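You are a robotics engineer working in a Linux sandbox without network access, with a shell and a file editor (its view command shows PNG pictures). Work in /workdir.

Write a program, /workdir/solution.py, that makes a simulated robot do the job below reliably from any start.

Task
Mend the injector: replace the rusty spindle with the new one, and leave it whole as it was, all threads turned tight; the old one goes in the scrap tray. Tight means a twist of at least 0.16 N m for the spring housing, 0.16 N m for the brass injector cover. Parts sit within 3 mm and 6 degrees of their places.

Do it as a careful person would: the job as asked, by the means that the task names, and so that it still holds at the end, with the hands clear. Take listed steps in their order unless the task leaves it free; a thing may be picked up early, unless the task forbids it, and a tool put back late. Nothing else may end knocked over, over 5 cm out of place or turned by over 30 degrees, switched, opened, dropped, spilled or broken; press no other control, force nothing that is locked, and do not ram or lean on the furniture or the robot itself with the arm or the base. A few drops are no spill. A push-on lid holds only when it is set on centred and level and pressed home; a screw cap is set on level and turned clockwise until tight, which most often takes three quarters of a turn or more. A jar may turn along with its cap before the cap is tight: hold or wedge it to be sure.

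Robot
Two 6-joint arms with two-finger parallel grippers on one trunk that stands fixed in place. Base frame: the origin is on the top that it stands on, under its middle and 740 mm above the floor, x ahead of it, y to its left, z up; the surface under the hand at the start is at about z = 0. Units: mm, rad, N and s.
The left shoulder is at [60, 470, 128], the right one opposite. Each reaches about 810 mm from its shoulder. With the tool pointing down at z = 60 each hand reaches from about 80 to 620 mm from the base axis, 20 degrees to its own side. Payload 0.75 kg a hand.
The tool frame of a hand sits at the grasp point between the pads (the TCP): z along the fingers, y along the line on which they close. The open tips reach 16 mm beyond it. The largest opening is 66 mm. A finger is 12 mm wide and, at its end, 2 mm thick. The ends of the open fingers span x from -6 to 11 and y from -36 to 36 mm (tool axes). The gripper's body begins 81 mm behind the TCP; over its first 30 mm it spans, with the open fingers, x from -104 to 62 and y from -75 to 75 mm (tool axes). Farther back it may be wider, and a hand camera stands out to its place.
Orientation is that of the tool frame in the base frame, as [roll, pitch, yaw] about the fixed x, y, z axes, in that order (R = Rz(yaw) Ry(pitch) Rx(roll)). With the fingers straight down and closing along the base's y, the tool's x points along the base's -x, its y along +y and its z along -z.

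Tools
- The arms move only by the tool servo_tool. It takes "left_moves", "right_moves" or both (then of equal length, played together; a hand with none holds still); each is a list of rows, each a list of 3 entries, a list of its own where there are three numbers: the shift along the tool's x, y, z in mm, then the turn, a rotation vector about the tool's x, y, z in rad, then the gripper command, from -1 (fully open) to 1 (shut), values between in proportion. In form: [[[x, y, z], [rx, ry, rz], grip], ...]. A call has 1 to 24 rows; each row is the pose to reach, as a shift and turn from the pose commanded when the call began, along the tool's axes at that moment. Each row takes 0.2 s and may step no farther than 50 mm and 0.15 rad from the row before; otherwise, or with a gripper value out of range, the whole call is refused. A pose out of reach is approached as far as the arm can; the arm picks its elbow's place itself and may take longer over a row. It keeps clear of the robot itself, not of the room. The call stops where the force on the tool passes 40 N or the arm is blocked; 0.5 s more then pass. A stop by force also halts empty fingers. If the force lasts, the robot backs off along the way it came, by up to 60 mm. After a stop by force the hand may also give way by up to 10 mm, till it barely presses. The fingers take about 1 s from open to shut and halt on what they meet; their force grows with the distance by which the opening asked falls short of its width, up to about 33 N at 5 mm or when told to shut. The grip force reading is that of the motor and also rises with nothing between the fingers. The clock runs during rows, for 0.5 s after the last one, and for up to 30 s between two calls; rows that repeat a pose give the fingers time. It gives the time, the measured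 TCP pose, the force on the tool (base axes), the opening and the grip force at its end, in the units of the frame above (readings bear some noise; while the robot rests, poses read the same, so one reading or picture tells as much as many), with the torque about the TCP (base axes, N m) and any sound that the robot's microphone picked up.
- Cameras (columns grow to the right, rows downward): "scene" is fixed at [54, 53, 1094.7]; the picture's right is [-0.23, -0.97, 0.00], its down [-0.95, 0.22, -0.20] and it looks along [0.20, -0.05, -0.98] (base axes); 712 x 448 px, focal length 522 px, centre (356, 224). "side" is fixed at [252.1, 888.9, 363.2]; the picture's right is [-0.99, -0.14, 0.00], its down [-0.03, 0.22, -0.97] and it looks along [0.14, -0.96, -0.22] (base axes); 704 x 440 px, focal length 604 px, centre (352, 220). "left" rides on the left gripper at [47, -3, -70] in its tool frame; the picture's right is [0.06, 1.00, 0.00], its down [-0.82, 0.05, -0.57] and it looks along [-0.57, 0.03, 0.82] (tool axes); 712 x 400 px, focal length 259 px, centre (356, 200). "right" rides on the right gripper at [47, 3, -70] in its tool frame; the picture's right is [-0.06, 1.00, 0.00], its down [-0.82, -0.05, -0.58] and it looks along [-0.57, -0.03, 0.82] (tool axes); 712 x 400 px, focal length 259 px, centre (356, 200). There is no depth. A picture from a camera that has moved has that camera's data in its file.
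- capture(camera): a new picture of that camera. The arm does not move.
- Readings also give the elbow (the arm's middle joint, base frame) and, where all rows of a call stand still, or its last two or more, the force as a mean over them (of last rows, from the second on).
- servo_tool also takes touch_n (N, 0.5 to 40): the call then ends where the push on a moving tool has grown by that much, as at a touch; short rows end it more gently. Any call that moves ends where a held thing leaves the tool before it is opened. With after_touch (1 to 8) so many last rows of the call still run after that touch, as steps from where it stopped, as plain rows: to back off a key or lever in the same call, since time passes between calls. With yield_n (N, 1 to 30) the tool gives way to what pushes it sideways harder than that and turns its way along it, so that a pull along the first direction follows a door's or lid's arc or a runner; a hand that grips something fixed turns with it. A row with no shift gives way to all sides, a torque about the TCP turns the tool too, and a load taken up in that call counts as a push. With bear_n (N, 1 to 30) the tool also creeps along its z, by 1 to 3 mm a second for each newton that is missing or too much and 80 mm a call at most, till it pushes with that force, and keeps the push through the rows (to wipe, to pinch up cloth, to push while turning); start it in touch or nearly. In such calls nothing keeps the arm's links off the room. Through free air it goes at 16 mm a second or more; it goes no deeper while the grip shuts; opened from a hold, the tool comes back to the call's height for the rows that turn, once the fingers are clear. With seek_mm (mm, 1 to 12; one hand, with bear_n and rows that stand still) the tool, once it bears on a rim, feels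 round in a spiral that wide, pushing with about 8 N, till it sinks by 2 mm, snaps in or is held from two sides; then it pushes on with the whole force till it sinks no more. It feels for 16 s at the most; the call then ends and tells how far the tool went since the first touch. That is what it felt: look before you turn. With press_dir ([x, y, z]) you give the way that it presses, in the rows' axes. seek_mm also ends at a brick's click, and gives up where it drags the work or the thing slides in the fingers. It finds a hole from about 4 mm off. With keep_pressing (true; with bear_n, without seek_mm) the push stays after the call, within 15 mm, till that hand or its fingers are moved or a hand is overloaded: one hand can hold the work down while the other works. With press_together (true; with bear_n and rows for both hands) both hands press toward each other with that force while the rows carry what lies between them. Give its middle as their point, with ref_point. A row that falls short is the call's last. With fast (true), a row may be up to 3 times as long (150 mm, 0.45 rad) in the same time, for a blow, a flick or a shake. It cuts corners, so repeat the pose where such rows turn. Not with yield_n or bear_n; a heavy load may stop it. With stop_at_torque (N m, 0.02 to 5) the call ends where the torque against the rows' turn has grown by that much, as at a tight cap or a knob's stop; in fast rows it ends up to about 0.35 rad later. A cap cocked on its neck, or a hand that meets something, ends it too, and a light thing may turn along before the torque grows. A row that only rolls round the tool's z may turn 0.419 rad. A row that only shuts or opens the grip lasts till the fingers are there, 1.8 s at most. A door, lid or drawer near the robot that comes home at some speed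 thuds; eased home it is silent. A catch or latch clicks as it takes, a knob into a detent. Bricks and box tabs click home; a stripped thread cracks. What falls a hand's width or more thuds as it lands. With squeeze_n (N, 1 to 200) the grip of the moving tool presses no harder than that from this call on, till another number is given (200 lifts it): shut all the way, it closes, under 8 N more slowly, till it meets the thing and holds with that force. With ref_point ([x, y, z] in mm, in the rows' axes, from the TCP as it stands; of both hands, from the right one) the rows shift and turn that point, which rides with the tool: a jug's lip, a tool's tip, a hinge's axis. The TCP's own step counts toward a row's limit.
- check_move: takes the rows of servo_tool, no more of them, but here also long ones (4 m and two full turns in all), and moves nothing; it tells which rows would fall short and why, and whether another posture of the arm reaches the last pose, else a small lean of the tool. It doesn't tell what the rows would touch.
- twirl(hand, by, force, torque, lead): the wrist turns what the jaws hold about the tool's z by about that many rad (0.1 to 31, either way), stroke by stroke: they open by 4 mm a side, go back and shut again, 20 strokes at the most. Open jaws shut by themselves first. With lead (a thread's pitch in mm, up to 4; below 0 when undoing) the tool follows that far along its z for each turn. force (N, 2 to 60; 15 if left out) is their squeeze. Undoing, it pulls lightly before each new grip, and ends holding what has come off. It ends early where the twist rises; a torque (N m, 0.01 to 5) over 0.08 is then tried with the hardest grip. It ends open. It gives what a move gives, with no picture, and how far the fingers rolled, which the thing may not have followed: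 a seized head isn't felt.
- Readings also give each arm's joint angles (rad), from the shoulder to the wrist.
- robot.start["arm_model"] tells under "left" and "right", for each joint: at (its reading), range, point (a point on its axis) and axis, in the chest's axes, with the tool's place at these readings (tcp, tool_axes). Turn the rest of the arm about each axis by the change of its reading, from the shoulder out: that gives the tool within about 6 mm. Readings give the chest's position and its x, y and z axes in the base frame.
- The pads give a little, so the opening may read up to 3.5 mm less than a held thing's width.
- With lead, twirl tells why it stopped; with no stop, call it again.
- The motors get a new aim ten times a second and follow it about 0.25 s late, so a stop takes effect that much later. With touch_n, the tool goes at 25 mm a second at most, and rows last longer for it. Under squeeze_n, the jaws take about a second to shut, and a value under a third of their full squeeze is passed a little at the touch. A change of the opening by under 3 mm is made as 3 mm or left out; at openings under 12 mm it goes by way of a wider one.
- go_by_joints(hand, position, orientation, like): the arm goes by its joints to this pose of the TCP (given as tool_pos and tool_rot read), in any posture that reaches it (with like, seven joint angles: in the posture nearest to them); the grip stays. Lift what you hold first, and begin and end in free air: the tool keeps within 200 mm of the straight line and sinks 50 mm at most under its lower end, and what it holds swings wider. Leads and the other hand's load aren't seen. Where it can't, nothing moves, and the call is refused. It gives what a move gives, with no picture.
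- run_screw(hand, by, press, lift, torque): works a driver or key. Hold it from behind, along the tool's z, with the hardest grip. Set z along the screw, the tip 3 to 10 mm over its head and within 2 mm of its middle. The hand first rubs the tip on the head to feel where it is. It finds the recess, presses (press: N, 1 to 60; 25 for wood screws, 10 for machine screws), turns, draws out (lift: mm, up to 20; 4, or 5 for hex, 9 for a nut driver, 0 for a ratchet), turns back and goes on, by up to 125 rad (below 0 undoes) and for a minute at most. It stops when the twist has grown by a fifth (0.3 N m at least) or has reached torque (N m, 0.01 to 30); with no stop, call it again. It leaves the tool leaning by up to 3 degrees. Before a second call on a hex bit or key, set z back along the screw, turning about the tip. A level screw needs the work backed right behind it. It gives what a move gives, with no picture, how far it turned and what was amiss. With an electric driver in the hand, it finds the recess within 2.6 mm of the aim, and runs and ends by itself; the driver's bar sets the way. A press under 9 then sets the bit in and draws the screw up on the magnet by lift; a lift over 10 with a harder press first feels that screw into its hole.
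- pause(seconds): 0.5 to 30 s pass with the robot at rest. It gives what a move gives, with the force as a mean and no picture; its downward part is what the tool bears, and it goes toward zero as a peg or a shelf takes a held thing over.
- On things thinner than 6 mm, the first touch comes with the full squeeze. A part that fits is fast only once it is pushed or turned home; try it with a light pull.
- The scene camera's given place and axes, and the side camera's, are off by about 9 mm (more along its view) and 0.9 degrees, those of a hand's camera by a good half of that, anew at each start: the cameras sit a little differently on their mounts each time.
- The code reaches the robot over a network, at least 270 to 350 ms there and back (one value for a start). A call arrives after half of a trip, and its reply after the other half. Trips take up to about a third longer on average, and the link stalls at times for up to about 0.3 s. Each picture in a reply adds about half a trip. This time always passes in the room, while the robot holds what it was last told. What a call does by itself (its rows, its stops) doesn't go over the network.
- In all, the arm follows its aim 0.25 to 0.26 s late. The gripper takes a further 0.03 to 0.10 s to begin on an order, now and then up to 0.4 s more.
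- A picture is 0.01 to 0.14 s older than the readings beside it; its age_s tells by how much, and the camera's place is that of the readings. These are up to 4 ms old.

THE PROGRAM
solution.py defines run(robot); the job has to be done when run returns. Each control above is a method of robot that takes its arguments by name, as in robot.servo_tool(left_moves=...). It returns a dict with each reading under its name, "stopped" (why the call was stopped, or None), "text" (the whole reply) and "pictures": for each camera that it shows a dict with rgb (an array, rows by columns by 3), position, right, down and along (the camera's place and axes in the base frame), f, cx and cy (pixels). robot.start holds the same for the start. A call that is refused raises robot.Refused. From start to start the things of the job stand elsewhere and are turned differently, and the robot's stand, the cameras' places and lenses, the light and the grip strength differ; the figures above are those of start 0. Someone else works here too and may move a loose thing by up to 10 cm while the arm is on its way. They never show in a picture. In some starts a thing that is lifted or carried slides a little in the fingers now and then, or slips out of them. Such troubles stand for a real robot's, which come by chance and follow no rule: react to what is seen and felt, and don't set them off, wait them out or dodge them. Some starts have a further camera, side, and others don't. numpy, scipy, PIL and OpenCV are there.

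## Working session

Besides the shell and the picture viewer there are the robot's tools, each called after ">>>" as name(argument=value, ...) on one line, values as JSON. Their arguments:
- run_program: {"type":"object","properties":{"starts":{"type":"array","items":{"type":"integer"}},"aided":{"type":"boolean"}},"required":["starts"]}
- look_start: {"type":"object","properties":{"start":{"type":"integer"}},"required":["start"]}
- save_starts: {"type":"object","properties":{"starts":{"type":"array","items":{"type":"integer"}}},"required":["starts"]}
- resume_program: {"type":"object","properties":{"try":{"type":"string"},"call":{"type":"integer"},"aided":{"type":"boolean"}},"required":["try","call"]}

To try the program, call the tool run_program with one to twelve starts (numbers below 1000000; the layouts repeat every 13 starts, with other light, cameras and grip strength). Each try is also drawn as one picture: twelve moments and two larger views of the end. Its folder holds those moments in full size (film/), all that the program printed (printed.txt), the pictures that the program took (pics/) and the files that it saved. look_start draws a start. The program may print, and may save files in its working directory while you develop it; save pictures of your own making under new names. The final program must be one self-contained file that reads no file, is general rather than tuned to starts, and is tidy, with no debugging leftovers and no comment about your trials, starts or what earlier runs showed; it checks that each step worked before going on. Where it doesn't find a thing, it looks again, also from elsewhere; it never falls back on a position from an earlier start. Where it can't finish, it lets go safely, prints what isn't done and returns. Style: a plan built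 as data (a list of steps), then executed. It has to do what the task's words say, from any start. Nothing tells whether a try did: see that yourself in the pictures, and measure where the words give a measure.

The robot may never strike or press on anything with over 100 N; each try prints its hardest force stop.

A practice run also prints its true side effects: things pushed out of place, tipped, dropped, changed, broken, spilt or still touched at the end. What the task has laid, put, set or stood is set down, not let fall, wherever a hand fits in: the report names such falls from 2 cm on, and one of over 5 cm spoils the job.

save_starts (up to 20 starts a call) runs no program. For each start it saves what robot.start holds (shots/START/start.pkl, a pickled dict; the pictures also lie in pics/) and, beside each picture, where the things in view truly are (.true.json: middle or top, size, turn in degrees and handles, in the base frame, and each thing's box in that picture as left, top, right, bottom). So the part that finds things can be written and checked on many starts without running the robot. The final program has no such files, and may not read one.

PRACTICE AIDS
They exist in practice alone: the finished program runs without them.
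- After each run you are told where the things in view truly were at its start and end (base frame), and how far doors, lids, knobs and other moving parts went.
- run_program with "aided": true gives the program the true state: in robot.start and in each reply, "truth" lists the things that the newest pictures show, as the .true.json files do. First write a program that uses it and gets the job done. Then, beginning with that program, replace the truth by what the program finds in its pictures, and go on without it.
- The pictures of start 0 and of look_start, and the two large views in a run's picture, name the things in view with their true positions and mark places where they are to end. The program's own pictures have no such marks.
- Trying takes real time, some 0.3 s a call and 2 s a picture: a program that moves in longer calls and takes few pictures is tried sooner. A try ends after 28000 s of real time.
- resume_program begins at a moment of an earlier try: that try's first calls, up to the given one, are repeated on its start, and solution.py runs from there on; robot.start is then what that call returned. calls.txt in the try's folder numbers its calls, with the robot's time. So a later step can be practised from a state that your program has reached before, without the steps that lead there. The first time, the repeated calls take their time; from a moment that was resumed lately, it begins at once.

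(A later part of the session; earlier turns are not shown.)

```bash
cd /workdir; cat src/10_base.py src/05_dbg.txt src/20_view.py src/25_fit.py
```

```text
"""Replace the rusty spindle of the injector with the new one.

The arm first calibrates itself and its hand camera on the grain of the bench.  Every part is then
found, measured in the hand and checked in its place by fitting its outline to hand pictures.
Units are mm, rad, N and s; the bench top is z = 0.
"""
import itertools
from dataclasses import dataclass, replace
from functools import cached_property, lru_cache

import cv2
import numpy as np
from scipy.optimize import least_squares
from scipy.spatial import ConvexHull
from scipy.spatial.transform import Rotation


class Trouble(Exception):
    """A step did not work out; the message tells why."""


# ---------------------------------------------------------------- geometry

EX, EY, EZ = np.eye(3)
DOWN = np.diag([-1.0, 1.0, -1.0])


def turn(vector):
    return Rotation.from_rotvec(vector).as_matrix()


def turn_of(matrix):
    return Rotation.from_matrix(matrix).as_rotvec()


def about_z(angle):
    c, s = np.cos(angle), np.sin(angle)
    return np.array([[c, -s, 0], [s, c, 0], [0, 0, 1.0]])


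def about_y(angle):
    c, s = np.cos(angle), np.sin(angle)
    return np.array([[c, 0, s], [0, 1.0, 0], [-s, 0, c]])


def length(v):
    return np.linalg.norm(v, axis=-1)


def unit(v):
    v = np.asarray(v, float)
    return v / np.maximum(length(v), 1e-9)[..., None]


def heading(angle):
    return np.array([np.cos(angle), np.sin(angle), 0.0])


def angle_between(a, b):
    return float(np.arctan2(length(np.cross(a, b)), a @ b))


def swing(a, b):
    """The shortest turn that takes the direction a to the direction b."""
    pivot = np.cross(a, b)
    if length(pivot) < 1e-9:
        pivot = np.cross(a, EX if abs(a[0]) < 0.9 else EY)
    return turn(unit(pivot) * angle_between(a, b))


def grid(*axes):
    return np.stack(np.meshgrid(*axes, indexing="ij"), -1).reshape(-1, len(axes)).astype(float)


def spread(half, step):
    count = int(round(half / step))
    return np.arange(-count, count + 1) * step


@dataclass
class Pose:
    """A frame: its origin p and its axes, the columns of R."""
    p: np.ndarray
    R: np.ndarray

    @property
    def axis(self):
        return self.R[:, 2]

    def __matmul__(self, other):
        return Pose(self.p + self.R @ other.p, self.R @ other.R)

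    def inverse(self):
        return Pose(-self.R.T @ self.p, self.R.T)

    def outer(self, points):
        return np.asarray(points, float) @ self.R.T + self.p

    def inner(self, points):
        return (np.asarray(points, float) - self.p) @ self.R

    def moved(self, shift):
        return Pose(self.p + shift, self.R)


def standing(x, y, z=0.0, yaw=0.0):
    return Pose(np.array([x, y, z], float), about_z(yaw))



def ring(radius, z, x=0.0, y=0.0, count=12):
    return np.array([[x, y, z] + radius * heading(2 * np.pi * k / count) for k in range(count)])


def drum(radius, low, high, x=0.0, y=0.0):
    return np.vstack([ring(radius, low, x, y), ring(radius, high, x, y)])


class Solids:
    """Convex pieces, each given by its corners."""

    def __init__(self, pieces):
        self.pieces = pieces
        faces = [np.unique(ConvexHull(corners).equations.round(4), axis=0) for corners in pieces]
        self.starts = np.cumsum([0] + [len(f) for f in faces[:-1]])
        self.faces = np.vstack(faces)

    def beyond(self, points):
        return points @ self.faces[:, :3].T + self.faces[:, 3]

    def distance(self, points):
        return np.maximum.reduceat(self.beyond(points), self.starts, -1).min(-1)

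    def hide(self, points, eye):
        """Which of the points they hide from the eye."""
        near, far = self.beyond(points) + 1, self.beyond(eye) + 1
        crossing = near / np.where(np.abs(near - far) < 1e-6, 1e-6, near - far)
        enter = np.maximum.reduceat(np.where(far < near + 1e-6, crossing, 0), self.starts, -1)
        leave = np.minimum.reduceat(np.where(far < near + 1e-6, 1, crossing), self.starts, -1)
        return (np.maximum(enter, 0) < np.minimum(leave, 1)).any(-1)

import pickle as _pickle, time as _time
np.set_printoptions(suppress=True, precision=2, linewidth=200)
_T0=_time.time()
def trace(*a):
    print(*[('%.2f'%x if isinstance(x,float) else x) for x in a], flush=True)
# ---------------------------------------------------------------- pictures

# Convex pieces of a finger as (x, y outward from its pad, z) in the tool frame.
FINGER_PIECES = (
    [(x, y, z) for xs, ys, z in (((-3, 9), (0, 2.5), 16.5), ((-33, 21), (0, 15), -42)) for x in xs for y in ys],
    [(x, y, z) for xs, ys, z in (((-20, 22), (0, 18), -38), ((-33, 29), (0, 30), -47), ((-25, 25), (0, 70), -64))
     for x in xs for y in ys])
# Edges are sought in brightness and in two colour contrasts.
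EDGE_COLOURS = np.array([[0.4, 0.4, 0.2], [1.5, -1.5, 0], [0.6, 0.6, -1.2]])


def sample(image, pixels, outside=0.0):
    """The image's values at the given pixel positions (last axis: column, row)."""
    flat = np.asarray(pixels, np.float32).reshape(-1, 2)
    padded = np.zeros(((len(flat) // 1000 + 1) * 1000, 2), np.float32)
    padded[:len(flat)] = np.clip(flat, -1e4, 1e4)
    values = cv2.remap(image, padded.reshape(-1, 1000, 2), None, cv2.INTER_LINEAR,
                       borderMode=cv2.BORDER_CONSTANT, borderValue=outside)
    return values.reshape((-1,) + image.shape[2:])[:len(flat)].reshape(pixels.shape[:-1] + image.shape[2:])


class View:
    """A picture with the pose of its camera."""

    def __init__(self, picture, camera):
        self.rgb = np.ascontiguousarray(picture["rgb"], np.uint8)
        self.camera = camera
        self.f = float(picture["f"])
        self.centre = np.array([picture["cx"], picture["cy"]], float) - 0.5
        self.clear = np.zeros(self.rgb.shape[:2], np.uint8)
        self.clear[2:-2, 2:-2] = 1
        self.arm = self.q = self.tool = None

    def project(self, points):
        local = self.camera.inner(points)
        return local[..., :2] / np.maximum(local[..., 2:], 3.0) * self.f + self.centre

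    def rays(self, pixels):
        flat = (np.asarray(pixels, float) - self.centre) / self.f
        return np.concatenate([flat, np.ones(flat.shape[:-1] + (1,))], -1)

    def hide_fingers(self, width):
        for piece, side in itertools.product(FINGER_PIECES, (1, -1)):
            corners = (np.array(piece) + [0, width / 2 + 0.2, 0]) * [1, side, 1]
            pixels = np.round(self.project(self.tool.outer(corners))).astype(np.int32)
            cv2.fillConvexPoly(self.clear, cv2.convexHull(pixels), 0)

    def plan_view(self, image, corner, size, scale, height=0.0):
        """The image laid out on a level plane; column u, row v shows the point corner + scale * (u, v)."""
        lens = np.array([[self.f, 0, self.centre[0]], [0, self.f, self.centre[1]], [0, 0, 1]])
        plane = np.c_[EX * scale, EY * scale, np.r_[corner, height] - self.camera.p]
        homography = lens @ self.camera.R.T @ plane
        flat = cv2.warpPerspective(image, homography, size, flags=cv2.INTER_LINEAR | cv2.WARP_INVERSE_MAP)
        u, v = np.arange(size[0]), np.arange(size[1])[:, None]
        flat[homography[2, 0] * u + homography[2, 1] * v + homography[2, 2] <= 1] = 0
        return flat

    def uncovered(self, solids, height):
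        """Where the picture shows neither the fingers nor what the solids have above a height."""
        free = self.clear.copy()
        for corners in solids.pieces:
            upper = np.maximum(corners, [-np.inf, -np.inf, height])
            if corners[:, 2].max() > height and self.camera.inner(upper)[:, 2].min() > 5:
                cv2.fillConvexPoly(free, cv2.convexHull(np.round(self.project(upper)).astype(np.int32)), 0)
        return free

    def tinted(self, tint, colours):
        """From 0 to 1: how far each colour differs from the bench's wood in the way of the tint."""
        redness, blueness, low, high = tint
        red, green, blue = np.moveaxis(np.log((colours + np.float32(8)) / np.float32(self.arm.wood + 8)), -1, 0)
        amount = (redness * (red - green) + blueness * (blue - green) - low) / (high - low)
        return np.clip(amount, 0, 1) * np.clip(3 * green + 4.5, 0, 1)

    @lru_cache(maxsize=22)
    def gradients(self, blur):
        """Products gx gx, gx gy, gy gy of the colour gradients, which tell how strong an edge is in any direction."""
        logs = cv2.GaussianBlur(cv2.log(self.rgb + np.float32(25)), (0, 0), blur)
        channels = cv2.transform(logs, EDGE_COLOURS * np.hypot(blur, 1.2) / 8)
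        gx, gy = cv2.Sobel(channels, -1, 1, 0), cv2.Sobel(channels, -1, 0, 1)
        return cv2.merge([cv2.transform(product, np.ones((1, 3))) for product in (gx * gx, gx * gy, gy * gy)])

    def edge_strength(self, pixels, normals, blur):
        """From 0 to 1: how clearly the picture has an edge with the given normal at each position."""
        xx, xy, yy = np.moveaxis(sample(self.gradients(blur), pixels), -1, 0)
        across = xx * normals[..., 0] ** 2 + 2 * xy * normals[..., 0] * normals[..., 1] + yy * normals[..., 1] ** 2
        strength = np.sqrt(np.maximum(across - 3 * (xx + yy - across), 0))
        return strength / (strength + 0.1)

    @cached_property
    def grain(self):
        """Distinct spots of the bench's grain: their rough places, their pixels and their descriptors."""
        scale = np.clip(self.camera.p[2] / 300, 0.7, 1.2)
        corner = self.camera.p[:2] + self.camera.axis[:2] * min(self.camera.p[2], 300) * 0.7 - 330 * scale
        grey = cv2.cvtColor(self.plan_view(self.rgb, corner, (660, 660), scale), cv2.COLOR_RGB2GRAY)
        usable = cv2.erode(self.plan_view(self.clear, corner, (660, 660), scale), np.ones((11, 11), np.uint8))
        grey = cv2.convertScaleAbs(grey, alpha=130 / max(np.median(grey[usable > 0]), 20) if usable.any() else 1)
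        points, descriptors = cv2.SIFT_create(1500, contrastThreshold=0.015).detectAndCompute(grey, usable)
        places = np.array([point.pt for point in points]).reshape(-1, 2) * scale + corner
        return places, self.project(np.c_[places, np.zeros(len(places))]), descriptors


# ---------------------------------------------------------------- calibration

def shared_grain(first, second):
    """Pixels in two views that show the same spots of the bench top."""
    (places_a, pixels_a, marks_a), (places_b, pixels_b, marks_b) = first.grain, second.grain
    none = np.zeros((0, 2)), np.zeros((0, 2))
    if min(len(places_a), len(places_b)) < 20:
        return none
    pairs = np.array([(best.queryIdx, best.trainIdx)
                      for best, runner_up in cv2.BFMatcher().knnMatch(marks_a, marks_b, k=2)
                      if best.distance < 0.75 * runner_up.distance], int).reshape(-1, 2)
    pairs = pairs[length(places_a[pairs[:, 0]] - places_b[pairs[:, 1]]) < 70]
    if len(pairs) < 15:
        return none
    a, b = pixels_a[pairs[:, 0]], pixels_b[pairs[:, 1]]
    agreeing = cv2.findHomography(a, b, cv2.RANSAC, 1.5)[1]
    if agreeing is None or agreeing.sum() < 15:
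        return none
    return a[agreeing.ravel() > 0], b[agreeing.ravel() > 0]


def calibrate(arm, views):
    """Find the arm's errors that make the views agree on the bench top.  Other arms' views stay as they are."""
    View.gradients.cache_clear()
    matches = [(i, j, *shared_grain(views[i], views[j])) for i, j in itertools.combinations(range(len(views)), 2)
               if arm in (views[i].arm, views[j].arm)]
    matches = [(i, j, a[::len(a) // 80 + 1], b[::len(a) // 80 + 1]) for i, j, a, b in matches if len(a)]
    if len(matches) < 10:
        return False
    first, second = (np.concatenate([np.full(len(match[2]), match[k]) for match in matches]) for k in (0, 1))
    rays = np.concatenate([views[i].rays(a) for i, _, a, _ in matches])
    seen = np.concatenate([views[j].rays(b)[:, :2] for _, j, _, b in matches])

    def misfit(scaled):
        cameras = [arm.camera_at(view.q, scaled * arm.ERROR_SIZES) if view.arm is arm else view.camera
                   for view in views]
        p, R = np.array([camera.p for camera in cameras]), np.array([camera.R for camera in cameras])
        out = np.einsum("nab,nb->na", R[first], rays)
        spots = p[first] - out * (p[first, 2] / out[:, 2])[:, None]
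        local = np.einsum("nab,na->nb", R[second], spots - p[second])
        return np.r_[((local[:, :2] / local[:, 2:] - seen) * views[0].f / 2).ravel(), scaled]

    scaled = arm.errors / arm.ERROR_SIZES
    for tolerance in (3.0, 0.3):
        scaled = least_squares(misfit, scaled, loss="soft_l1", f_scale=tolerance, max_nfev=40).x
    typical = 2 * np.median(length(misfit(scaled)[:-len(scaled)].reshape(-1, 2)))
    trace("calibrate", len(matches), len(rays), typical, scaled * arm.ERROR_SIZES * np.where(arm.ERROR_SIZES < 1, 1e3, 1))
    if typical > 1.2:
        return False
    arm.errors = scaled * arm.ERROR_SIZES
    arm.wood = np.median(np.vstack([sample(cv2.blur(views[j].rgb, (15, 15)), b)
                                    for _, j, _, b in matches if views[j].arm is arm]), 0)
    for view in views:
        if view.arm is arm:
            view.camera, view.tool = arm.camera_at(view.q), arm.tool_at(view.q)
    return True



# ---------------------------------------------------------------- outlines

class Shape:
    """What a thing looks like in its own frame: round drums (low z, high z, radius), circles and straight edges."""

    def __init__(self, step, drums=(), circles=(), edges=()):
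        self.step = step
        self.drums = np.array(drums, float).reshape(-1, 3)
        points, tangents = [np.zeros((0, 3))], [np.zeros((0, 3))]
        for x, y, z, radius in circles:
            out = ring(1, 0, count=max(int(2 * np.pi * radius / step), 10))
            points.append([x, y, z] + radius * out)
            tangents.append(np.cross(EZ, out))
        for a, b in np.array(edges, float).reshape(-1, 2, 3):
            points.append(np.linspace(a, b, int(length(b - a) / step) + 2))
            tangents.append(np.tile(unit(b - a), (len(points[-1]), 1)))
        self.points, self.tangents = np.vstack(points), np.vstack(tangents)

    def hides(self, points, eye):
        """Which of the points (own frame) it hides from the eye."""
        low, high, radius = self.drums.T[:, :, None]
        ray = eye - points
        rise = np.where(np.abs(ray[:, 2]) < 1e-6, 1e-6, ray[:, 2])
        ends = np.array([(low + 0.3 - points[:, 2]) / rise, (high - 0.3 - points[:, 2]) / rise])
        first, last = np.maximum(ends.min(0), 0), np.minimum(ends.max(0), 1)
        x, y = points[:, 0], points[:, 1]
        nearest = np.clip(-(x * ray[:, 0] + y * ray[:, 1]) / (length(ray[:, :2]) ** 2 + 1e-9), first, last)
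        return ((first < last) & (np.hypot(x + nearest * ray[:, 0], y + nearest * ray[:, 1]) < radius - 0.3)).any(0)

    def outline(self, eye):
        """Points and tangents of the edges that an eye (own frame) sees."""
        points, tangents = [self.points], [self.tangents]
        distance, bearing = length(eye[:2]), np.arctan2(eye[1], eye[0])
        for (low, high, radius), side in itertools.product(self.drums, (1, -1)):
            if distance > radius + 5 and high - low > 3:
                heights = np.linspace(low + 1, high - 1, int((high - low) / self.step) + 1)
                points.append(radius * heading(bearing + side * np.arccos(radius / distance)) + heights[:, None] * EZ)
                tangents.append(np.tile(EZ, (len(heights), 1)))
        points, tangents = np.vstack(points), np.vstack(tangents)
        seen = ~self.hides(points, eye)
        return points[seen], tangents[seen]


def traced(shape, pose, view, solids):
    """The outline's points that a view shows, with their pixels and the normals there."""
    points, tangents = shape.outline(pose.inner(view.camera.p))
    places = pose.outer(points)
    pixels = view.project(places)
    along = view.project(pose.outer(points + 0.5 * tangents)) - pixels
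    seen = (sample(view.clear, pixels) > 0) & (view.camera.inner(places)[:, 2] > 20)
    seen[seen] = ~solids.hide(places[seen], view.camera.p)
    return points[seen], pixels[seen], unit(along[seen])[:, ::-1] * [1, -1]


@dataclass
class Fit:
    pose: Pose
    support: float
    extent: int

    @property
    def evidence(self):
        return self.support * self.extent / (self.extent + 40)


def fit_outline(shape, pose, views, solids, frame, freedom, rounds=7):
    """Move a shape from a first guess to where its outline lies on the views' edges.

    freedom is the expected error of the guess, as shifts along and turns about the axes of frame."""
    free = np.flatnonzero(freedom)
    sizes = np.array(freedom, float)[free]
    local = frame.inverse() @ pose

    def posed(scaled):
        change = np.zeros(6)
        change[free] = scaled * sizes
        return frame @ Pose(change[:3], turn(change[3:])) @ local

    def measure(scaled, offsets, blur):
        """For each outline point, how the freedoms move it along its normal, and the edges along that normal."""
        now, nudged = posed(scaled), [posed(scaled + 0.01 * e) for e in np.eye(len(free))]
        slopes, strengths = [], []
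        for view in views:
            points, pixels, normals = traced(shape, now, view, solids)
            slopes.append(np.array([((view.project(other.outer(points)) - pixels) * normals).sum(1) / 0.01
                                    for other in nudged]).T)
            across = pixels[:, None] + offsets[:, None] * normals[:, None]
            strengths.append(view.edge_strength(across, normals[:, None], blur))
        return np.vstack(slopes), np.vstack(strengths)

    scaled = np.zeros(len(free))
    slopes = measure(scaled, np.zeros(1), 0.8)[0]
    if len(slopes) < 12:
        return Fit(pose, 0.0, len(slopes))
    sway = np.sqrt((slopes ** 2).mean(0))
    gap = 1.0
    while np.prod(2 * np.round(2.2 * sway / gap) + 1) > 6000:
        gap *= 1.2
    trials = grid(*[spread(2.2, gap / max(s, 1e-6)) for s in sway])
    reach = np.ceil(min(np.abs(slopes).sum(1).max() * 2.5, 90)) + 1
    slopes, strengths = measure(scaled, spread(reach, 1), 0.8 if gap < 2 else 2.0)
    keep = np.arange(0, len(slopes), len(slopes) // 500 + 1)
    columns = np.clip(np.round(trials @ slopes[keep].T) + reach, 0, 2 * reach).astype(int)
    scaled = trials[np.argmax(strengths[keep, columns].mean(1) - 0.004 * (trials ** 2).sum(1))]
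    offsets = spread(5, 0.5)
    for slack in np.maximum(np.geomspace(2.0, 0.5, rounds), 0.7):
        slopes, strengths = measure(scaled, offsets, 0.8)
        if len(slopes) < 12:
            return Fit(pose, 0.0, len(slopes))
        before, middle, after = strengths[:, :-2], strengths[:, 1:-1], strengths[:, 2:]
        peaks = middle * (middle > before) * (middle >= after)
        places = offsets[1:-1] + 0.25 * (after - before) / np.maximum(2 * middle - before - after, 1e-6) * (peaks > 0)
        weights = peaks ** 2 * np.exp(-0.5 * (places / slack) ** 2)
        weights /= weights.sum(1, keepdims=True) + 0.04
        trust = min(1.0, 150 / len(slopes))
        normal = trust * (slopes.T * weights.sum(1)) @ slopes + np.eye(len(free))
        scaled = scaled + np.linalg.solve(normal, trust * slopes.T @ (weights * places).sum(1) - scaled)
    return Fit(posed(scaled), float(weights.sum(1).mean()), len(slopes))
```

```bash
cd /workdir; cat src/30_arm.py src/40_things.py
```

```text
# ---------------------------------------------------------------- the arm

UPPER_ARM = np.array([59.55, 0.0, 300.0])
FOREARM = 300.0
HAND = 199.75
JOINT_LOW = np.array([-1.334, -1.7, 0.45, -2.9, 0.3, -2.98])
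JOINT_HIGH = np.array([1.334, 1.17, 3.0, 2.9, 2.13, 2.98])
LEEWAY = np.array([0.002] + [0.06] * 5)  # how far a command may pass these limits
# How far a joint's command is ahead of the joint while it slides backward or forward.
LAG_BACK = np.array([-2.0, -24.0, -6.5, -3.0, -4.0, -3.0]) * 1e-3
LAG_FORTH = np.array([2.0, 3.0, 6.5, 3.0, 4.0, 3.0]) * 1e-3
FULL_OPENING = 66.0


def arm_frames(q):
    """Elbow, wrist and tool pose for the joint angles q, seen from the shoulder."""
    R = about_z(q[0]) @ about_y(q[1])
    elbow = R @ UPPER_ARM
    R = R @ about_y(q[2])
    wrist = elbow + R[:, 2] * FOREARM
    R = R @ about_z(q[3]) @ about_y(q[4]) @ about_z(q[5])
    return elbow, wrist, Pose(wrist + R[:, 2] * HAND, R)


def joints_for(tool):
    """Joint angles (elbow up, wrist bent forward) for a tool pose seen from the shoulder."""
    wrist = tool.p - tool.axis * HAND
    upper, crook = length(UPPER_ARM), np.arctan2(UPPER_ARM[0], UPPER_ARM[2])
    cosine = np.clip((wrist @ wrist - upper ** 2 - FOREARM ** 2) / (2 * upper * FOREARM), -1, 1)
    bend = np.arccos(cosine)
    waist = np.arctan2(wrist[1], wrist[0])
    shoulder = (np.arctan2(np.hypot(*wrist[:2]), wrist[2]) - crook
                - np.arctan2(FOREARM * np.sin(bend), upper + FOREARM * cosine))
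    M = (about_z(waist) @ about_y(shoulder + bend + crook)).T @ tool.R
    return np.array([waist, shoulder, bend + crook, np.arctan2(M[1, 2], M[0, 2]),
                     np.arccos(np.clip(M[2, 2], -1, 1)), np.arctan2(M[2, 1], -M[2, 0])])


def within_limits(q):
    return bool(np.all((q > JOINT_LOW) & (q < JOINT_HIGH)))


def picture_pose(picture):
    axes = np.array([picture["right"], picture["down"], picture["along"]], float).T
    return Pose(np.array(picture["position"], float), Rotation.from_matrix(axes).as_matrix())


class Arm:
    """One arm.  Poses given to it and taken from it are true ones, as far as it is calibrated."""

    # Expected size of the errors: joint zeros, camera turn, camera shift, base lean, base shift.
    ERROR_SIZES = np.array([0.02] + [0.04] * 4 + [0.02] + [0.01] * 3 + [7.0] * 3 + [0.003] * 2 + [30.0] * 2)
    TIP = (3, 0, 16)

    def __init__(self, robot, side):
        self.robot, self.side = robot, side
        self.shoulder = np.array(robot.start["chest position"]) + robot.start["arm_model"][side]["point"][1]
        self.errors = np.zeros(len(self.ERROR_SIZES))
        self.wood = None
        self.lag = np.zeros(6)
        self.opening = FULL_OPENING
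        self.read(robot.start)
        self.mount = self.read_tool().inverse() @ picture_pose(robot.start["pictures"][side])
        self.shunned = []

    # -- where it is

    def read(self, reply):
        self.reply = reply
        self.q = joints_for(self.read_tool().moved(-self.shoulder))
        self.width = float(reply[self.side + "_grip_width"])

    def read_tool(self):
        return Pose(np.array(self.reply[self.side + "_tool_pos"], float),
                    Rotation.from_euler("xyz", self.reply[self.side + "_tool_rot"]).as_matrix())

    def base(self, errors=None):
        errors = self.errors if errors is None else errors
        return Pose(self.shoulder + [errors[14], errors[15], 0], turn([errors[12], errors[13], 0]))

    def tool_at(self, q, errors=None):
        errors = self.errors if errors is None else errors
        return self.base(errors) @ arm_frames(q + errors[:6])[2]

    def camera_at(self, q, errors=None):
        errors = self.errors if errors is None else errors
        return self.tool_at(q, errors) @ Pose(self.mount.p + errors[9:12], turn(errors[6:9]) @ self.mount.R)

    @property
    def tool(self):
        return self.tool_at(self.q)

    def joints(self, tool):
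        return joints_for(self.base().inverse() @ tool) - self.errors[:6]

    def faces(self, point):
        """Whether a point is roughly within its sweep."""
        x, y, _ = point - self.shoulder
        return np.hypot(x, y) < 750 and abs(np.arctan2(y, x)) < JOINT_HIGH[0] + 0.35

    def posture(self, q):
        """The tool pose for joint angles of the left arm; the right arm mirrors them."""
        return self.tool_at(q * np.sign(self.shoulder[1]) ** np.array([1, 0, 0, 1, 0, 1]))

    def twist(self):
        """The torque read about the tool's z."""
        return float(np.array(self.reply[self.side + "_wrist_torque"]) @ self.tool.axis)

    def look(self):
        picture = self.robot.capture(camera=self.side)["pictures"][self.side]
        q = joints_for((picture_pose(picture) @ self.mount.inverse()).moved(-self.shoulder))
        view = View(picture, self.camera_at(q))
        view.arm, view.q, view.tool = self, q, self.tool_at(q)
        view.hide_fingers(self.width)
        return view

    # -- moving

    def send(self, aims, free=True, **options):
        """Command a run of joint angles.  In free air the lag is known to stay within its band."""
        start = self.q + self.lag
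        origin = arm_frames(start)[2].inverse()
        grip = float(np.clip(1 - 2 * self.opening / FULL_OPENING, -1, 1))
        aims = np.clip(aims, JOINT_LOW - LEEWAY, JOINT_HIGH + LEEWAY)
        poses = [origin @ arm_frames(aim)[2] for aim in aims]
        turns = [turn_of(pose.R) for pose in poses]
        rows = [[pose.p.tolist(), vector.tolist(), grip] for pose, vector in zip(poses, turns)]
        self.read(self.robot.servo_tool(**{self.side + "_moves": rows}, **options))
        stopped = self.reply["stopped"]
        self.lag = aims[-1] - self.q
        if stopped:
            self.lag = np.zeros(6)
        elif free:
            self.lag = np.clip(self.lag, LAG_BACK, LAG_FORTH)
        return stopped

    def follow(self, path, pace, free=True, **options):
        """Run along a path of joint angles at up to pace mm a row, leading each joint by its friction."""
        path = np.vstack([self.q, path])
        poses = [arm_frames(q)[2] for q in path]
        gaps = [max(length(b.p - a.p), 300 * length(turn_of(a.R.T @ b.R)), 1e-6)
                for a, b in zip(poses, poses[1:])]
        way = np.r_[0, np.cumsum(gaps)]
        count = int(np.ceil(way[-1] / pace))
        marks = np.arange(1, count + 1) * way[-1] / count
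        if count > 2:
            marks = np.r_[marks[0] / 3, marks[:-1], way[-1] - marks[0] / 3, way[-1]]
        points = np.array([np.interp(marks, way, column) for column in path.T]).T
        for chunk in np.array_split(points, -(-len(points) // 24)):
            lag, last, aims = self.lag, self.q, []
            moving = np.abs(chunk - self.q).max(0) > 4e-4
            for q in chunk:
                ahead = np.where(q > last, LAG_FORTH, LAG_BACK)
                lag = np.where(moving, lag + np.clip(400 * np.abs(q - last), 0, 1) * (ahead - lag), lag)
                aims.append(q + lag)
                last = q
            stopped = self.send(self.thinned(aims), free, **options)
            if stopped and "as was asked" in stopped:
                return
            if stopped:
                raise Trouble(f"the {self.side} arm was stopped: {stopped}")
            if free and length(arm_frames(self.q)[2].p - arm_frames(last)[2].p) > 30:
                raise Trouble(f"the {self.side} arm fell short")

    def thinned(self, aims):
        """The aims, with a halfway point before the first if that is too long a step."""
        step = arm_frames(self.q + self.lag)[2].inverse() @ arm_frames(aims[0])[2]
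        if len(aims) < 24 and (length(step.p) > 40 or length(turn_of(step.R)) > 0.12):
            return [(self.q + self.lag + aims[0]) / 2] + aims
        return aims

    def line(self, start, goal):
        """Joint angles along the straight line between two tool poses."""
        vector = turn_of(goal.R @ start.R.T)
        count = int(max(length(goal.p - start.p) / 12, length(vector) / 0.08)) + 1
        return np.array([self.joints(Pose(start.p + (goal.p - start.p) * k, turn(vector * k) @ start.R))
                         for k in np.arange(1, count + 1) / count])

    def glide(self, goal, pace=12, free=True, **options):
        path = self.line(self.tool, goal)
        if np.abs(np.diff(np.vstack([self.q, path]), axis=0)).max() > 0.5:
            raise Trouble(f"the {self.side} arm cannot go straight there")
        self.follow(path, pace, free, **options)

    def settle(self, goal, point=(0, 0, 16), across=0.6, along=1.2, lean=0.015, tries=7):
        """Nudge single joints till a point of the tool (in its frame) is where the goal pose has it."""
        target = goal.outer(point)
        scale = np.array([across, across, along, lean, lean, 0.05])

        def miss(q):
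            tool = self.tool_at(q)
            return np.r_[target - tool.outer(point), turn_of(goal.R @ tool.R.T)] / scale

        for _ in range(tries):
            error = miss(self.q)
            if length(error[:2]) < 1 and np.abs(error[2:]).max() < 1:
                return
            effect = np.array([error - miss(self.q + 1e-3 * e) for e in np.eye(6)]).T / 1e-3
            options = []
            for chosen in itertools.product([False, True], repeat=6):
                chosen = np.array(chosen)
                if chosen.any():
                    step = np.zeros(6)
                    step[chosen] = np.linalg.lstsq(effect[:, chosen], error, rcond=None)[0]
                    slack = np.where(step > 0, LAG_FORTH, LAG_BACK) - self.lag
                    scatter = chosen * (1.2e-3 + 0.1 * np.abs(slack)) * length(effect.T)
                    options.append((np.sum((error - effect @ step) ** 2) + np.sum(scatter ** 2),
                                    step + chosen * slack))
            change = min(options, key=lambda option: option[0])[1]
            count = int(np.abs(change).max() / 0.03) + 2
            if count > 12:
                raise Trouble(f"the {self.side} hand is too far from its place")
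            if self.send([self.q + self.lag + change * (k + 1) / count for k in range(count)]):
                raise Trouble(f"the {self.side} arm was stopped: {self.reply['stopped']}")

    def lower(self, goal, pace):
        """Go down to a pose at which the load comes to rest, and on while the joints' friction holds the hand up."""
        beyond = 3.0
        for again in range(3):
            before = self.tool.p[2]
            self.glide(goal.moved(-beyond * EZ), pace, free=False, touch_n=20)
            short = self.tool.p[2] - goal.p[2]
            if short < 1.5 or again and before - self.tool.p[2] < 0.7:
                break
            beyond += min(short, 8)

    def relax(self):
        """Stop pressing on whatever the hand touches."""
        self.send([self.q + (LAG_BACK + LAG_FORTH) / 4] * 2, free=False)

    def grip(self, opening):
        self.opening = min(opening, FULL_OPENING)
        self.send([self.q + self.lag] * 2, free=False)

    def roll(self, angle, step=0.3, **options):
        """Turn the last joint alone to an angle; tells why it stopped short, if it did."""
        start = self.q + self.lag
        count = min(int(abs(angle - start[5]) / step) + 1, 24)
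        return self.send(np.linspace(start, np.r_[start[:5], angle], count + 1)[1:], free=False, **options)



# ---------------------------------------------------------------- the things

PLAY, TIGHT_PLAY = 14.0, 7.0  # how much wider than a part the fingers open

# Tints: weights of redness and blueness against the bench's wood, and the range over which the tint sets in.
PALE, LIGHT_WOOD, BLUE = (-1, 1, 0.3, 0.48), (-1, 1, 0.2, 0.34), (-1, 1, 0.75, 1.0)
RED, RUST, BRASS, BRONZE = (1, 0, 0.3, 0.45), (1, 0, 0.08, 0.22), (0, -1, 0.1, 0.35), (1, -1, 0.1, 0.3)


def rectangle(a, b, z, cut):
    """The four edges of a level rectangle with half sides a and b, without its corners."""
    return ([((cut - a, side * b, z), (a - cut, side * b, z)) for side in (1, -1)]
            + [((side * a, cut - b, z), (side * a, b - cut, z)) for side in (1, -1)])


def yawed(pose, count, span=2 * np.pi):
    return [standing(0, 0, yaw=span * k / count) @ pose for k in range(count)]


@dataclass(eq=False)
class Thing:
    """Its outline, its convex pieces, the points (core) that show its tint, and the ways it rests at the origin."""
    name: str
    shape: Shape
    pieces: list
    tint: tuple
    core: np.ndarray
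    rests: list
    cell: float
    height: float

    def middle(self, pose):
        return pose.outer([0, 0, self.height / 2])


@dataclass(eq=False)
class Grip:
    """A way to hold a part: its pose and the point between the pads in the tool frame, its width there, the
    fingers' opening round it, and how ill it is liked."""
    hold: Pose
    pad: np.ndarray
    width: float
    opening: float
    handicap: float


class Part(Thing):
    """A round part of the injector, with its foot at the origin.

    seat is the foot's height when the part is in place and mouth the height where it starts to go on.  It is
    taken with one of the points pads of the tool at one of the heights holds, best the first.  It lies with its
    middle at the height lying[0], tipped by the angle lying[1].  If threaded, it is knurled between two heights."""

    def __init__(self, name, drums, rims, tint, seat, mouth, pads, holds, lying, knurl=()):
        height, widest = max(z for z, _ in rims), max(radius for _, _, radius in drums)
        core = [[0, 0, z] for low, high, _ in drums for z in np.linspace(low, high, 3)]
        core += [point for low, high, radius in drums if radius > 6
                 for point in ring(0.75 * radius, (low + high) / 2, count=5)]
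        tipped = about_y(-lying[1])
        super().__init__(name, Shape(widest / 11, drums, [(0, 0, z, radius) for z, radius in rims]),
                         [drum(radius, low, high) for low, high, radius in drums], tint, np.array(core),
                         [standing(0, 0)] + yawed(Pose(lying[0] * EZ - tipped[:, 2] * height / 2, tipped), 24),
                         max(2.5, widest / 4.5), height)
        self.seat, self.mouth, self.pads, self.holds = seat, mouth, pads, holds
        self.threaded, self.plain_ring, self.stands_firm = bool(knurl), len(drums) == 1, drums[0][2] > widest / 2
        self.knurl = np.array([ring(widest, z, count=180) for z in np.linspace(*knurl, 6)]) if knurl else None
        self.leanings = [pose for tip in (1.1, 2.2) for pose in yawed(self.resting(np.zeros(3), about_y(tip)), 8)]
        self.hangings = [pose for tip in (0.25, 0.5) for pose in yawed(Pose(mouth * EZ, about_y(tip)), 12)]
        ways = itertools.product(spread(2.55, 0.15), (PLAY, TIGHT_PLAY), pads, holds + (None,) * self.plain_ring)
        self.grips = sorted(itertools.starmap(self.grip, ways), key=lambda grip: grip.handicap)

    def diameter(self, z):
        return 2 * max(radius for low, high, radius in self.shape.drums if low <= z <= high)

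    def skin(self):
        """Points all over it."""
        return np.vstack([ring(share * radius, z, count=count) for low, high, radius in self.shape.drums
                          for z in np.linspace(low, high, 4) for share, count in ((0, 1), (1, 8))])

    def grip(self, slant, play, pad, height):
        """The grip at a height, with the part's axis slanting from the fingers; without a height, by its ends."""
        R, handicap = DOWN @ about_y(-slant), 1.5 * (PLAY - play) + 8 * self.pads.index(pad)
        if height is None:
            R, height, width = R @ about_y(np.pi / 2) @ turn(EX * np.pi / 2), self.height / 2, self.height
            handicap += 12 + abs(slant)
        else:
            width, lever = self.diameter(height), self.threaded * abs((height - self.height / 2) * np.sin(slant))
            end_on, foot_unseen = np.exp(-((slant - 0.55) / 0.33) ** 2), max(-slant - 0.9, 0)
            handicap += 2 * self.holds.index(height) + 4 * abs(slant) + 4 * end_on + 5 * foot_unseen + 0.5 * lever
        return Grip(Pose(pad - R[:, 2] * height, R), np.array(pad), width, min(width + play, FULL_OPENING), handicap)

    def flipped(self, pose):
        return pose @ Pose(self.height * EZ, DOWN)

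    def resting(self, place, R):
        """Its pose with the axes R when it touches the level of a place, with its middle over the place."""
        lowest = (np.vstack(self.pieces) @ R[2]).min()
        return Pose(np.r_[place[:2] - R[:2, 2] * self.height / 2, place[2] - lowest], R)


STAND = Thing(
    "injector",
    Shape(2.5, [(61, 72, 23.6), (74, 82, 20.1), (84, 90.5, 13.8)],
          [(0, 0, 93.8, 5.6), (0, 0, 90.4, 3.3), (0, 0, 92.4, 13.7), (0, 0, 82, 20), (0, 0, 73.5, 20.2)]
          + [(x, 0, 66, 7) for x in (-42, 42)] + [(x, y, 14, 5.4) for x in (-62, 62) for y in (-37, 37)],
          rectangle(70, 44.6, 10, 4) + rectangle(56, 23.1, 61, 17)),
    [grid((-70, 70), (-45, 45), (0, 14)), grid((-56, 56), (-23, 23), (0, 66)), grid((-9, 9), (-50, 50), (52, 70)),
     drum(23.6, 60, 73), drum(20, 70, 84), drum(13.8, 80, 94)],
    RUST, grid((-50, -20, 20, 50), (-37, 37), [10]), yawed(standing(0, 0), 24, np.pi), 4.0, 94)
TRAY = Thing(
    "scrap tray", Shape(3, edges=rectangle(64.5, 49.5, 24.2, 10)),
    [grid((x - 3, x + 3), (-50, 50), (0, 28)) for x in (-62, 62)]
    + [grid((-65, 65), (y - 3, y + 3), (0, 28)) for y in (-47, 47)] + [grid((-65, 65), (-50, 50), (0, 4))],
    RED, grid((-52, 0, 52), (-37, 0, 37), [15]), yawed(standing(0, 0), 24, np.pi), 4.0, 28)
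BLOCK = Thing(
    "spindle block", Shape(3, circles=[(x, 0, 30, 4) for x in (-25, 25)], edges=rectangle(55, 25, 29.5, 3)),
    [grid((-55, 55), (-25, 25), (0, 30))],
    LIGHT_WOOD, grid((-48, -12, 12, 48), (-18, 18), [30]), yawed(standing(0, 0), 24, np.pi), 4.0, 30)
LEAFLET = Thing(
    "leaflet",
    Shape(8, edges=[((-210, y, z), (210, y, z)) for y, z in ((-96, 4), (57, 265))]
          + [((x, -96, 4), (x, 57, 265)) for x in (-210, 210)]),
    [np.array([(x, y, z) for x in (-210, 210) for y, z in ((-98, 0), (55, 266), (62, 266), (97, 0))])],
    PALE, np.array([(x, -96 + 153 * k, 265 * k) for x in (-195, -100, 0, 100, 195) for k in (0.06, 0.35, 0.65, 0.94)]),
    yawed(standing(0, 0), 90), 8.0, 265)
TRAY_FLOOR = 4.0
# Places on the tray's floor and on the stand's plate where a part can come to rest.
LEDGES = {TRAY: grid(spread(48, 3), spread(33, 3), [TRAY_FLOOR]), STAND: grid(spread(66, 3), spread(42, 3), [10])}
# Places, seen from where a part starts to go on, at which it can hang askew on the injector.
SNAGS = grid(spread(6, 2), spread(6, 2), np.arange(-30, 3, 2))
THREAD_LENGTH, THREAD_TURNS = 5.0, 3.0

WIDE_PAD, TIP_PAD = (0, 0, 3), (3, 0, 11.5)
COVER = Part("brass injector cover", [(1, 56, 23.9), (56, 77, 24.2)], [(1, 21), (1, 23.9), (77, 24), (80, 21.7)],
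             BRASS, 74, 148, (WIDE_PAD, TIP_PAD), (61, 46, 28), (24, np.pi / 2), knurl=(59, 75))
HOUSING = Part("spring housing", [(1.5, 61, 18.1), (61, 64, 15.6)], [(1.5, 15), (1.5, 18), (61, 18.2), (64, 15.6)],
               PALE, 84, 141, (WIDE_PAD, TIP_PAD), (47, 36, 22), (18, np.pi / 2), knurl=(49, 60))
COLLAR = Part("bronze spring collar", [(0.8, 9.4, 10.6)], [(1, 5.4), (0.8, 10.5), (10, 10.6), (9.2, 5.4)],
              BRONZE, 130, 139, (TIP_PAD,), (7.5, 5.5), (10.6, np.pi / 2))
SPRING = Part("blue pressure spring", [(1.6, 22.8, 9.7)], [(1.8, 6.1), (1.6, 9.6), (23.4, 9.7), (22.6, 6.1)],
              BLUE, 105, 139, (TIP_PAD,), (12.5,), (9.7, np.pi / 2))
RUSTY_SPINDLE, NEW_SPINDLE = (
    Part(name, [(1, 30, 3), (30.5, 40.5, 10), (40.5, 73, 4.9)],
         [(1, 2.8), (30.5, 10), (40.5, 10), (41, 4.9), (73, 4.9), (75, 3.3)],
         tint, 64, 94, (TIP_PAD,), (54, 62, 69, 37, 20, 8), (10.4, 1.728))
    for name, tint in (("rusty spindle", RUST), ("new spindle", PALE)))

INJECTOR_PARTS = (RUSTY_SPINDLE, SPRING, COLLAR, HOUSING, COVER)

# The robot's own trunk and arm bases.
ROBOT_PIECES = [drum(72, 0, 60), drum(60, 60, 120), np.vstack([ring(50, 120), ring(50, 640, x=-200)])] + [
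    piece for y in (470, -470) for piece in (drum(120, 0, 25, 60, y), drum(70, 0, 170, 60, y))]
```

```bash
cd /workdir; cat src/50_find.py src/60_space.py
```

```text
# ---------------------------------------------------------------- finding things

LIKELY, SEEN, SURE, CERTAIN = 0.38, 0.45, 0.53, 0.6  # how much of an outline has to lie on edges


def is_upright(pose):
    return pose.axis[2] > 0.995


def is_lying(pose):
    return abs(pose.axis[2]) <= 0.995


def is_toppled(part, pose):
    return part.stands_firm and not is_upright(pose)


def fit_resting(thing, pose, views, solids, slack, rounds=7):
    """Fit a thing that rests near the given pose, within about slack mm."""
    size = length(thing.shape.points - [0, 0, thing.height / 2]).max()
    freedom = [slack, slack, 0.7 if len(views) > 1 else 0.1, 0, 0, 0]
    if is_lying(pose):
        freedom[4:] = 0.02 * (len(views) > 1), slack / size
    elif not isinstance(thing, Part):
        freedom[5] = slack / size
    frame = Pose(thing.middle(pose), about_z(np.arctan2(pose.axis[1], pose.axis[0])))
    return fit_outline(thing.shape, pose, views, solids, frame, freedom, rounds)


def fit_askew(part, pose, views, solids):
    """Fit a part that hangs in about the given pose."""
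    freedom = (2, 2, 2, 0.12, 0.12, 0)
    return fit_outline(part.shape, pose, views, solids, Pose(part.middle(pose), pose.R), freedom)


def tint_shown(thing, pose, views, solids):
    """The share of the thing's core that has its tint in the views."""
    places = pose.outer(thing.core)
    shown = weight = 0.0
    for view in views:
        pixels = view.project(places)
        free = sample(view.clear, pixels) * ~solids.hide(places, view.camera.p)
        shown, weight = shown + free @ view.tinted(thing.tint, sample(view.rgb, pixels)), weight + free.sum()
    return shown / (weight + 1)


def is_possible(thing, pose, solids):
    """A part cannot be inside another thing, unless it is up on the injector."""
    middle = thing.middle(pose)
    return not isinstance(thing, Part) or middle[2] > 60 or solids.distance(middle) > 0


def tinted_poses(thing, rests, views, solids, centre, radius, count=30):
    """Resting poses around a centre where the views agree best on the thing's tint."""
    size, corner = (int(2 * radius / thing.cell),) * 2, np.asarray(centre[:2], float) - radius
    images = [np.uint8(np.dstack([view.tinted(thing.tint, view.rgb), view.clear])
                       * (50 + 150 * view.uncovered(solids, 0))[..., None]) for view in views]
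    layers, found = {}, []
    for rest in rests:
        score = 0
        for x, y, z in np.round(rest.outer(thing.core) / thing.cell).astype(int):
            if z not in layers:
                total = sum(view.plan_view(image * view.uncovered(solids, z * thing.cell)[..., None],
                                           corner, size, thing.cell, z * thing.cell) / np.float32(200)
                            for view, image in zip(views, images))
                layers[z] = total[..., 0] / (total[..., 1] + 0.5)
            score = score + np.roll(layers[z], (-y, -x), (0, 1)) / len(thing.core)
        score = cv2.blur(score, (3, 3))
        score -= cv2.blur(score, (31, 31))
        peaks = np.argwhere((score == cv2.dilate(score, np.ones((7, 7)))) & (score > 0.04))
        found += [(score[v, u], rest.moved(np.r_[corner + thing.cell * np.array([u, v]), 0])) for v, u in peaks]
    chosen = []
    for _, pose in sorted(found, key=lambda item: -item[0]):
        alike = [other for other in chosen if is_upright(other) == is_upright(pose)
                 and length(thing.middle(pose) - thing.middle(other)) < 8 * thing.cell]
        if (len(alike) < 6 and all(length(turn_of(pose.R @ other.R.T)) > 0.4 for other in alike)
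                and is_possible(thing, pose, solids)):
            chosen.append(pose)
        if len(chosen) == count:
            break
    return chosen


def edged_poses(thing, rests, views, solids, places, count=4):
    """Of the resting poses, moved to any of the places, those that lie best on the edges in the nearest views."""
    middle = places.mean(0)
    nearest = sorted(views, key=lambda view: length(view.camera.p - middle))[:4]
    found = []
    for rest in rests:
        score, extent = np.zeros(len(places)), 20
        for view in nearest:
            points, _, normals = traced(thing.shape, rest.moved(middle), view, solids)
            some = slice(None, None, len(points) // 50 + 1)
            pixels = view.project(rest.outer(points[some]) + places[:, None])
            score += view.edge_strength(pixels, normals[some], 2.0).sum(1)
            extent += pixels.shape[1]
        found.append((score.max() / extent, rest.moved(places[score.argmax()])))
    return [pose for _, pose in sorted(found, key=lambda item: -item[0])[:count]]


def best_of(thing, guesses, views, solids):
    """How well the views show a thing near one of the guesses, and its pose there."""
    def merit(fit):
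        tinted = min(1.0, 0.4 + 3 * tint_shown(thing, fit.pose, views, solids))
        return fit.evidence * tinted * is_possible(thing, fit.pose, solids)

    fits = []
    for pose in guesses:
        clearest = sorted(views, key=lambda view: -len(traced(thing.shape, pose, view, solids)[0])
                          / length(view.camera.p - pose.p))
        fits.append(fit_resting(thing, pose, clearest[:4], solids, 1.5 * thing.cell, rounds=3))
    fits = [fit_resting(thing, fit.pose, views, solids, thing.cell) for fit in sorted(fits, key=merit)[-3:]]
    trace("search", thing.name, [(thing.middle(f.pose).round().tolist(), round(f.support, 2), round(float(merit(f)), 2)) for f in fits])
    return max(((merit(fit), fit.pose) for fit in fits), key=lambda item: item[0], default=(0.0, None))


def knurl_shown(part, pose, views, solids):
    """How ribbed the views show the band of a threaded part that should be knurled."""
    band, ribs = pose.outer(part.knurl), [0.0]
    normals = unit(part.knurl[0] * [1, 1, 0]) @ pose.R.T
    for view in views:
        pixels = view.project(band)
        shades = np.log(sample(view.rgb, pixels).mean((0, 2)) + 25)
        seen = (sample(view.clear, pixels) * ~solids.hide(band, view.camera.p)).all(0)
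        seen &= (normals * unit(view.camera.p - band[0])).sum(1) > 0.2
        bends = np.abs(2 * shades - np.roll(shades, 2) - np.roll(shades, -2))
        ribs += list(bends[np.roll(seen, 5) & np.roll(seen, -5)])
    return np.median(ribs)


def bare_places(views, centre, radius=400, cell=2.0):
    """Points around a centre with bare bench all round them: only there do two views show the same grain."""
    size, corner = (int(2 * radius / cell),) * 2, np.asarray(centre[:2], float) - radius
    grains = []
    for view in views:
        grey = np.log(cv2.cvtColor(view.rgb, cv2.COLOR_RGB2GRAY) + np.float32(20))
        flat = view.plan_view(cv2.GaussianBlur(grey, (0, 0), 0.7), corner, size, cell)
        grain = cv2.GaussianBlur(flat, (0, 0), 1.0) - cv2.GaussianBlur(flat, (0, 0), 4.0)
        usable = cv2.erode(view.plan_view(view.clear, corner, size, cell), np.ones((17, 17)))
        grains.append((view.camera.p, grain, usable / np.sqrt(cv2.blur(grain * grain, (13, 13)) + 1e-5)))
    agreement = np.zeros(size, np.float32)
    for (eye_a, grain_a, weight_a), (eye_b, grain_b, weight_b) in itertools.combinations(grains, 2):
        if length(eye_a - eye_b) > 80:
            agreement = np.maximum(agreement, cv2.blur(grain_a * grain_b, (13, 13)) * weight_a * weight_b)
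    room = cv2.distanceTransform(cv2.medianBlur((agreement > 0.75).astype(np.uint8), 7), cv2.DIST_L2, 5) * cell
    rows, columns = np.nonzero(room[::5, ::5] > 25)
    return np.c_[corner + 5 * cell * np.c_[columns, rows], np.zeros(len(rows))], room[::5, ::5][rows, columns]



# ---------------------------------------------------------------- room for the hand

TRAVEL_FLOOR = 80.0  # no loose thing is taller
TRAVEL_ROOM = 15.0
FELT = 4.0  # the last of a held part's way down, which is not planned but felt
YAWS = np.arange(24) * np.pi / 12
ROLLS = spread(0.6, 0.2)
REACH = 620.0
EASY = 23.0  # a move that costs more is better made in two

# Balls (x, y, z, radius) round the gripper's rail, its two camera housings and the wrist, in the tool frame.
BODY_BALLS = ([(x, y, -92, 20) for x in (-20, 20) for y in (-64, -32, 0, 32, 64)]
              + [(48, 0, -86, 24), (42, 0, -115, 26), (-55, 0, -110, 30)]
              + [(x, y, z, 30) for x, z in ((-95, -125), (-75, -155)) for y in (-15, 15)]
              + [(0, 0, z, 45) for z in (-130, -165, -200)])


def hand_balls(opening):
    finger = [(x, y, 16.5 - 58.5 * k, 0.5) for k in np.linspace(0, 1, 10)
              for x in np.linspace(-2 - 28 * k, 8 + 12 * k, 4) for y in (0, 2.5 + 12.5 * k)]
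    finger = np.array(finger + [(x, 12, -62, 20) for x in (-14, 10)]) + [0, opening / 2, 0, 0]
    return np.vstack([finger, finger * [1, -1, 1, 1], BODY_BALLS])


def spins(pose, rolls=(0,)):
    """Poses of a round part that look like the given one.  Where it lies, their y axes are level but for a roll."""
    if not is_lying(pose):
        return [Pose(pose.p, about_z(yaw) if is_upright(pose) else about_z(yaw) @ DOWN) for yaw in YAWS]
    side = unit(np.cross(EZ, pose.axis))
    return [Pose(pose.p, np.c_[np.cross(y, pose.axis), y, pose.axis] @ about_z(roll))
            for y in (side, -side) for roll in rolls]


class Space:
    """Where an arm can be among the solids, with its fingers at an opening and a load (points, tool frame)."""

    def __init__(self, arm, solids, opening, load=()):
        self.arm, self.solids = arm, solids
        self.balls = np.vstack([hand_balls(opening)] + [np.r_[point, 0] for point in load])

    def clearances(self, q):
        """How far each ball of the hand and the arm is from the solids, and how far from the bench."""
        elbow, wrist, tool = arm_frames(q + self.arm.errors[:6])
        links = np.vstack([0.65 * elbow, 0.82 * elbow, np.linspace(elbow, wrist, 8)])
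        centres = self.arm.base().outer(np.vstack([tool.outer(self.balls[:, :3]), links]))
        return np.array([self.solids.distance(centres), centres[:, 2]]) - np.r_[self.balls[:, 3], [45] * len(links)]

    def room(self, q, floor=0.0):
        """The least clearance from the solids and from a level floor."""
        return (self.clearances(q).min(1) - [0, floor]).min()

    def base_gap(self, q):
        """How far the hand is from the room round the arm's own base, which the robot refuses to enter."""
        x, y, z = arm_frames(q)[2].outer(self.balls[:, :3]).T
        return (np.maximum(np.hypot(x, y) - 109, z + 47) - np.maximum(self.balls[:, 3], 8)).min()

    def blind(self, q, point):
        return self.solids.hide(point[None], self.arm.camera_at(q).p)[0]

    @staticmethod
    def strain(q):
        """How awkward a posture is."""
        tightness = np.maximum(0.3 - np.minimum(q - JOINT_LOW, JOINT_HIGH - q), 0).sum()
        return 5 * tightness + 3 * max(1.2 - q[2], 0) + abs(q[3]) + 3 * max(0.8 - q[4], 0) + 0.5 * abs(q[5])

    def cost(self, tool):
        """How awkward, crowded and blind it is to come straight down to a tool pose; infinite if it cannot be done."""
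        postures, crowding = [], 0.0
        for rise in (0, 20, 45, 90):
            postures.append(self.arm.joints(tool.moved(EZ * rise)))
            if not within_limits(postures[-1]):
                return np.inf
            clearances = self.clearances(postures[-1])
            if clearances.min() < 0:
                return np.inf
            crowding = max(crowding, np.log1p(np.exp(-clearances / 4).sum(1)).sum())
        gap = self.base_gap(postures[0])
        if gap < -2:
            return np.inf
        troubles = [length(turn_of(tool.R @ other.R.T)) < 0.5
                    for other in self.arm.shunned if length(tool.p - other.p) < 20]
        leeway = np.minimum(postures - JOINT_LOW, JOINT_HIGH - postures).min()
        return (self.strain(postures[0]) + 3 * np.exp(-leeway / 0.03) + 20 * abs(tool.R[2, 1]) + 2 * crowding
                + 4 * self.blind(postures[0], tool.p) + 2 * max(8 - gap, 0)
                + 2 * len(troubles) + 4 * sum(troubles) ** 2)

    def above(self, tool):
        """The lowest pose straight above a tool pose that has room to travel."""
        best, most = tool, -np.inf
        for rise in range(0, 220, 5):
            q = self.arm.joints(tool.moved(EZ * rise))
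            if rise and not within_limits(q):
                break
            room = self.room(q, TRAVEL_FLOOR)
            if room > most + 0.5:
                best, most = tool.moved(EZ * rise), room
            if room >= TRAVEL_ROOM:
                break
        return best

    def route(self, goal):
        """Joint angles from here to a tool pose, or None.  The shoulder lifts the hand as far as the way needs."""
        start, end = self.arm.q, self.arm.joints(goal)
        best, most = None, 4.0
        for lift in np.outer([0, 0.05, 0.1, 0.17, 0.25, 0.35, 0.5], np.eye(6)[1]):
            across = np.linspace(start - lift, end - lift, 20)
            room = min(self.room(q, TRAVEL_FLOOR) for q in across)
            if room > most:
                best, most = np.vstack([across, end]), room
            if room > TRAVEL_ROOM - 4:
                break
        return best if within_limits(end) else None

    def viewpoints(self, target, height, count, lean_cost):
        """Tool poses, with the fingertips no lower than a height, that show a point from different sides."""
        options = []
        for yaw, lean, rise in itertools.product(YAWS, (0, -0.45, 0.45, -0.9, 0.9), (0, 35, 80)):
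            R = about_z(yaw) @ about_y(lean) @ DOWN
            tool = Pose(target - R[:, 2] * (16 + (height + rise - target[2]) / np.cos(lean)), R)
            q = self.arm.joints(tool)
            near = length(tool.p - self.arm.shoulder) < REACH
            if near and within_limits(q) and self.room(q, TRAVEL_FLOOR) > TRAVEL_ROOM - 2:
                cost = 8 * self.strain(q) + 1.5 * rise + lean_cost * lean ** 2 + 150 * self.blind(q, target)
                options.append((self.arm.camera_at(q).p, cost, tool))
        chosen = []
        while options and len(chosen) < count:
            merits = [min([length(eye - other) for other, _, _ in chosen], default=0) - cost
                      for eye, cost, _ in options]
            chosen.append(options.pop(int(np.argmax(merits))))
        return sorted((tool for _, _, tool in chosen), key=lambda tool: self.arm.joints(tool)[5])


class Station:
    """The poses that a part may have at one end of a move, and what it costs an arm to be within a slack above."""

    def __init__(self, arm, solids, poses, slack=0.0):
        self.arm, self.solids, self.poses, self.slack = arm, solids, poses, slack
        self.known = {}

    def costs(self, grip):
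        if grip not in self.known:
            space, tool = Space(self.arm, self.solids, grip.opening), grip.hold.inverse()
            self.known[grip] = [space.cost(pose.moved(self.slack * EZ) @ tool) for pose in self.poses]
        return self.known[grip]

    def cost(self, grip):
        return min(self.costs(grip))

    def pose(self, grip):
        return self.poses[np.argmin(self.costs(grip))]


def best_grip(grips, first, second, limit=np.inf):
    """The least cost under a limit of moving a part between two stations, and the grip for that."""
    least, best = np.inf, None
    for grip in grips:
        if grip.handicap < limit and grip.handicap + first.cost(grip) < limit:
            cost = grip.handicap + first.cost(grip) + second.cost(grip)
            if cost < limit:
                least, limit, best = cost, cost, grip
    return least, best
```

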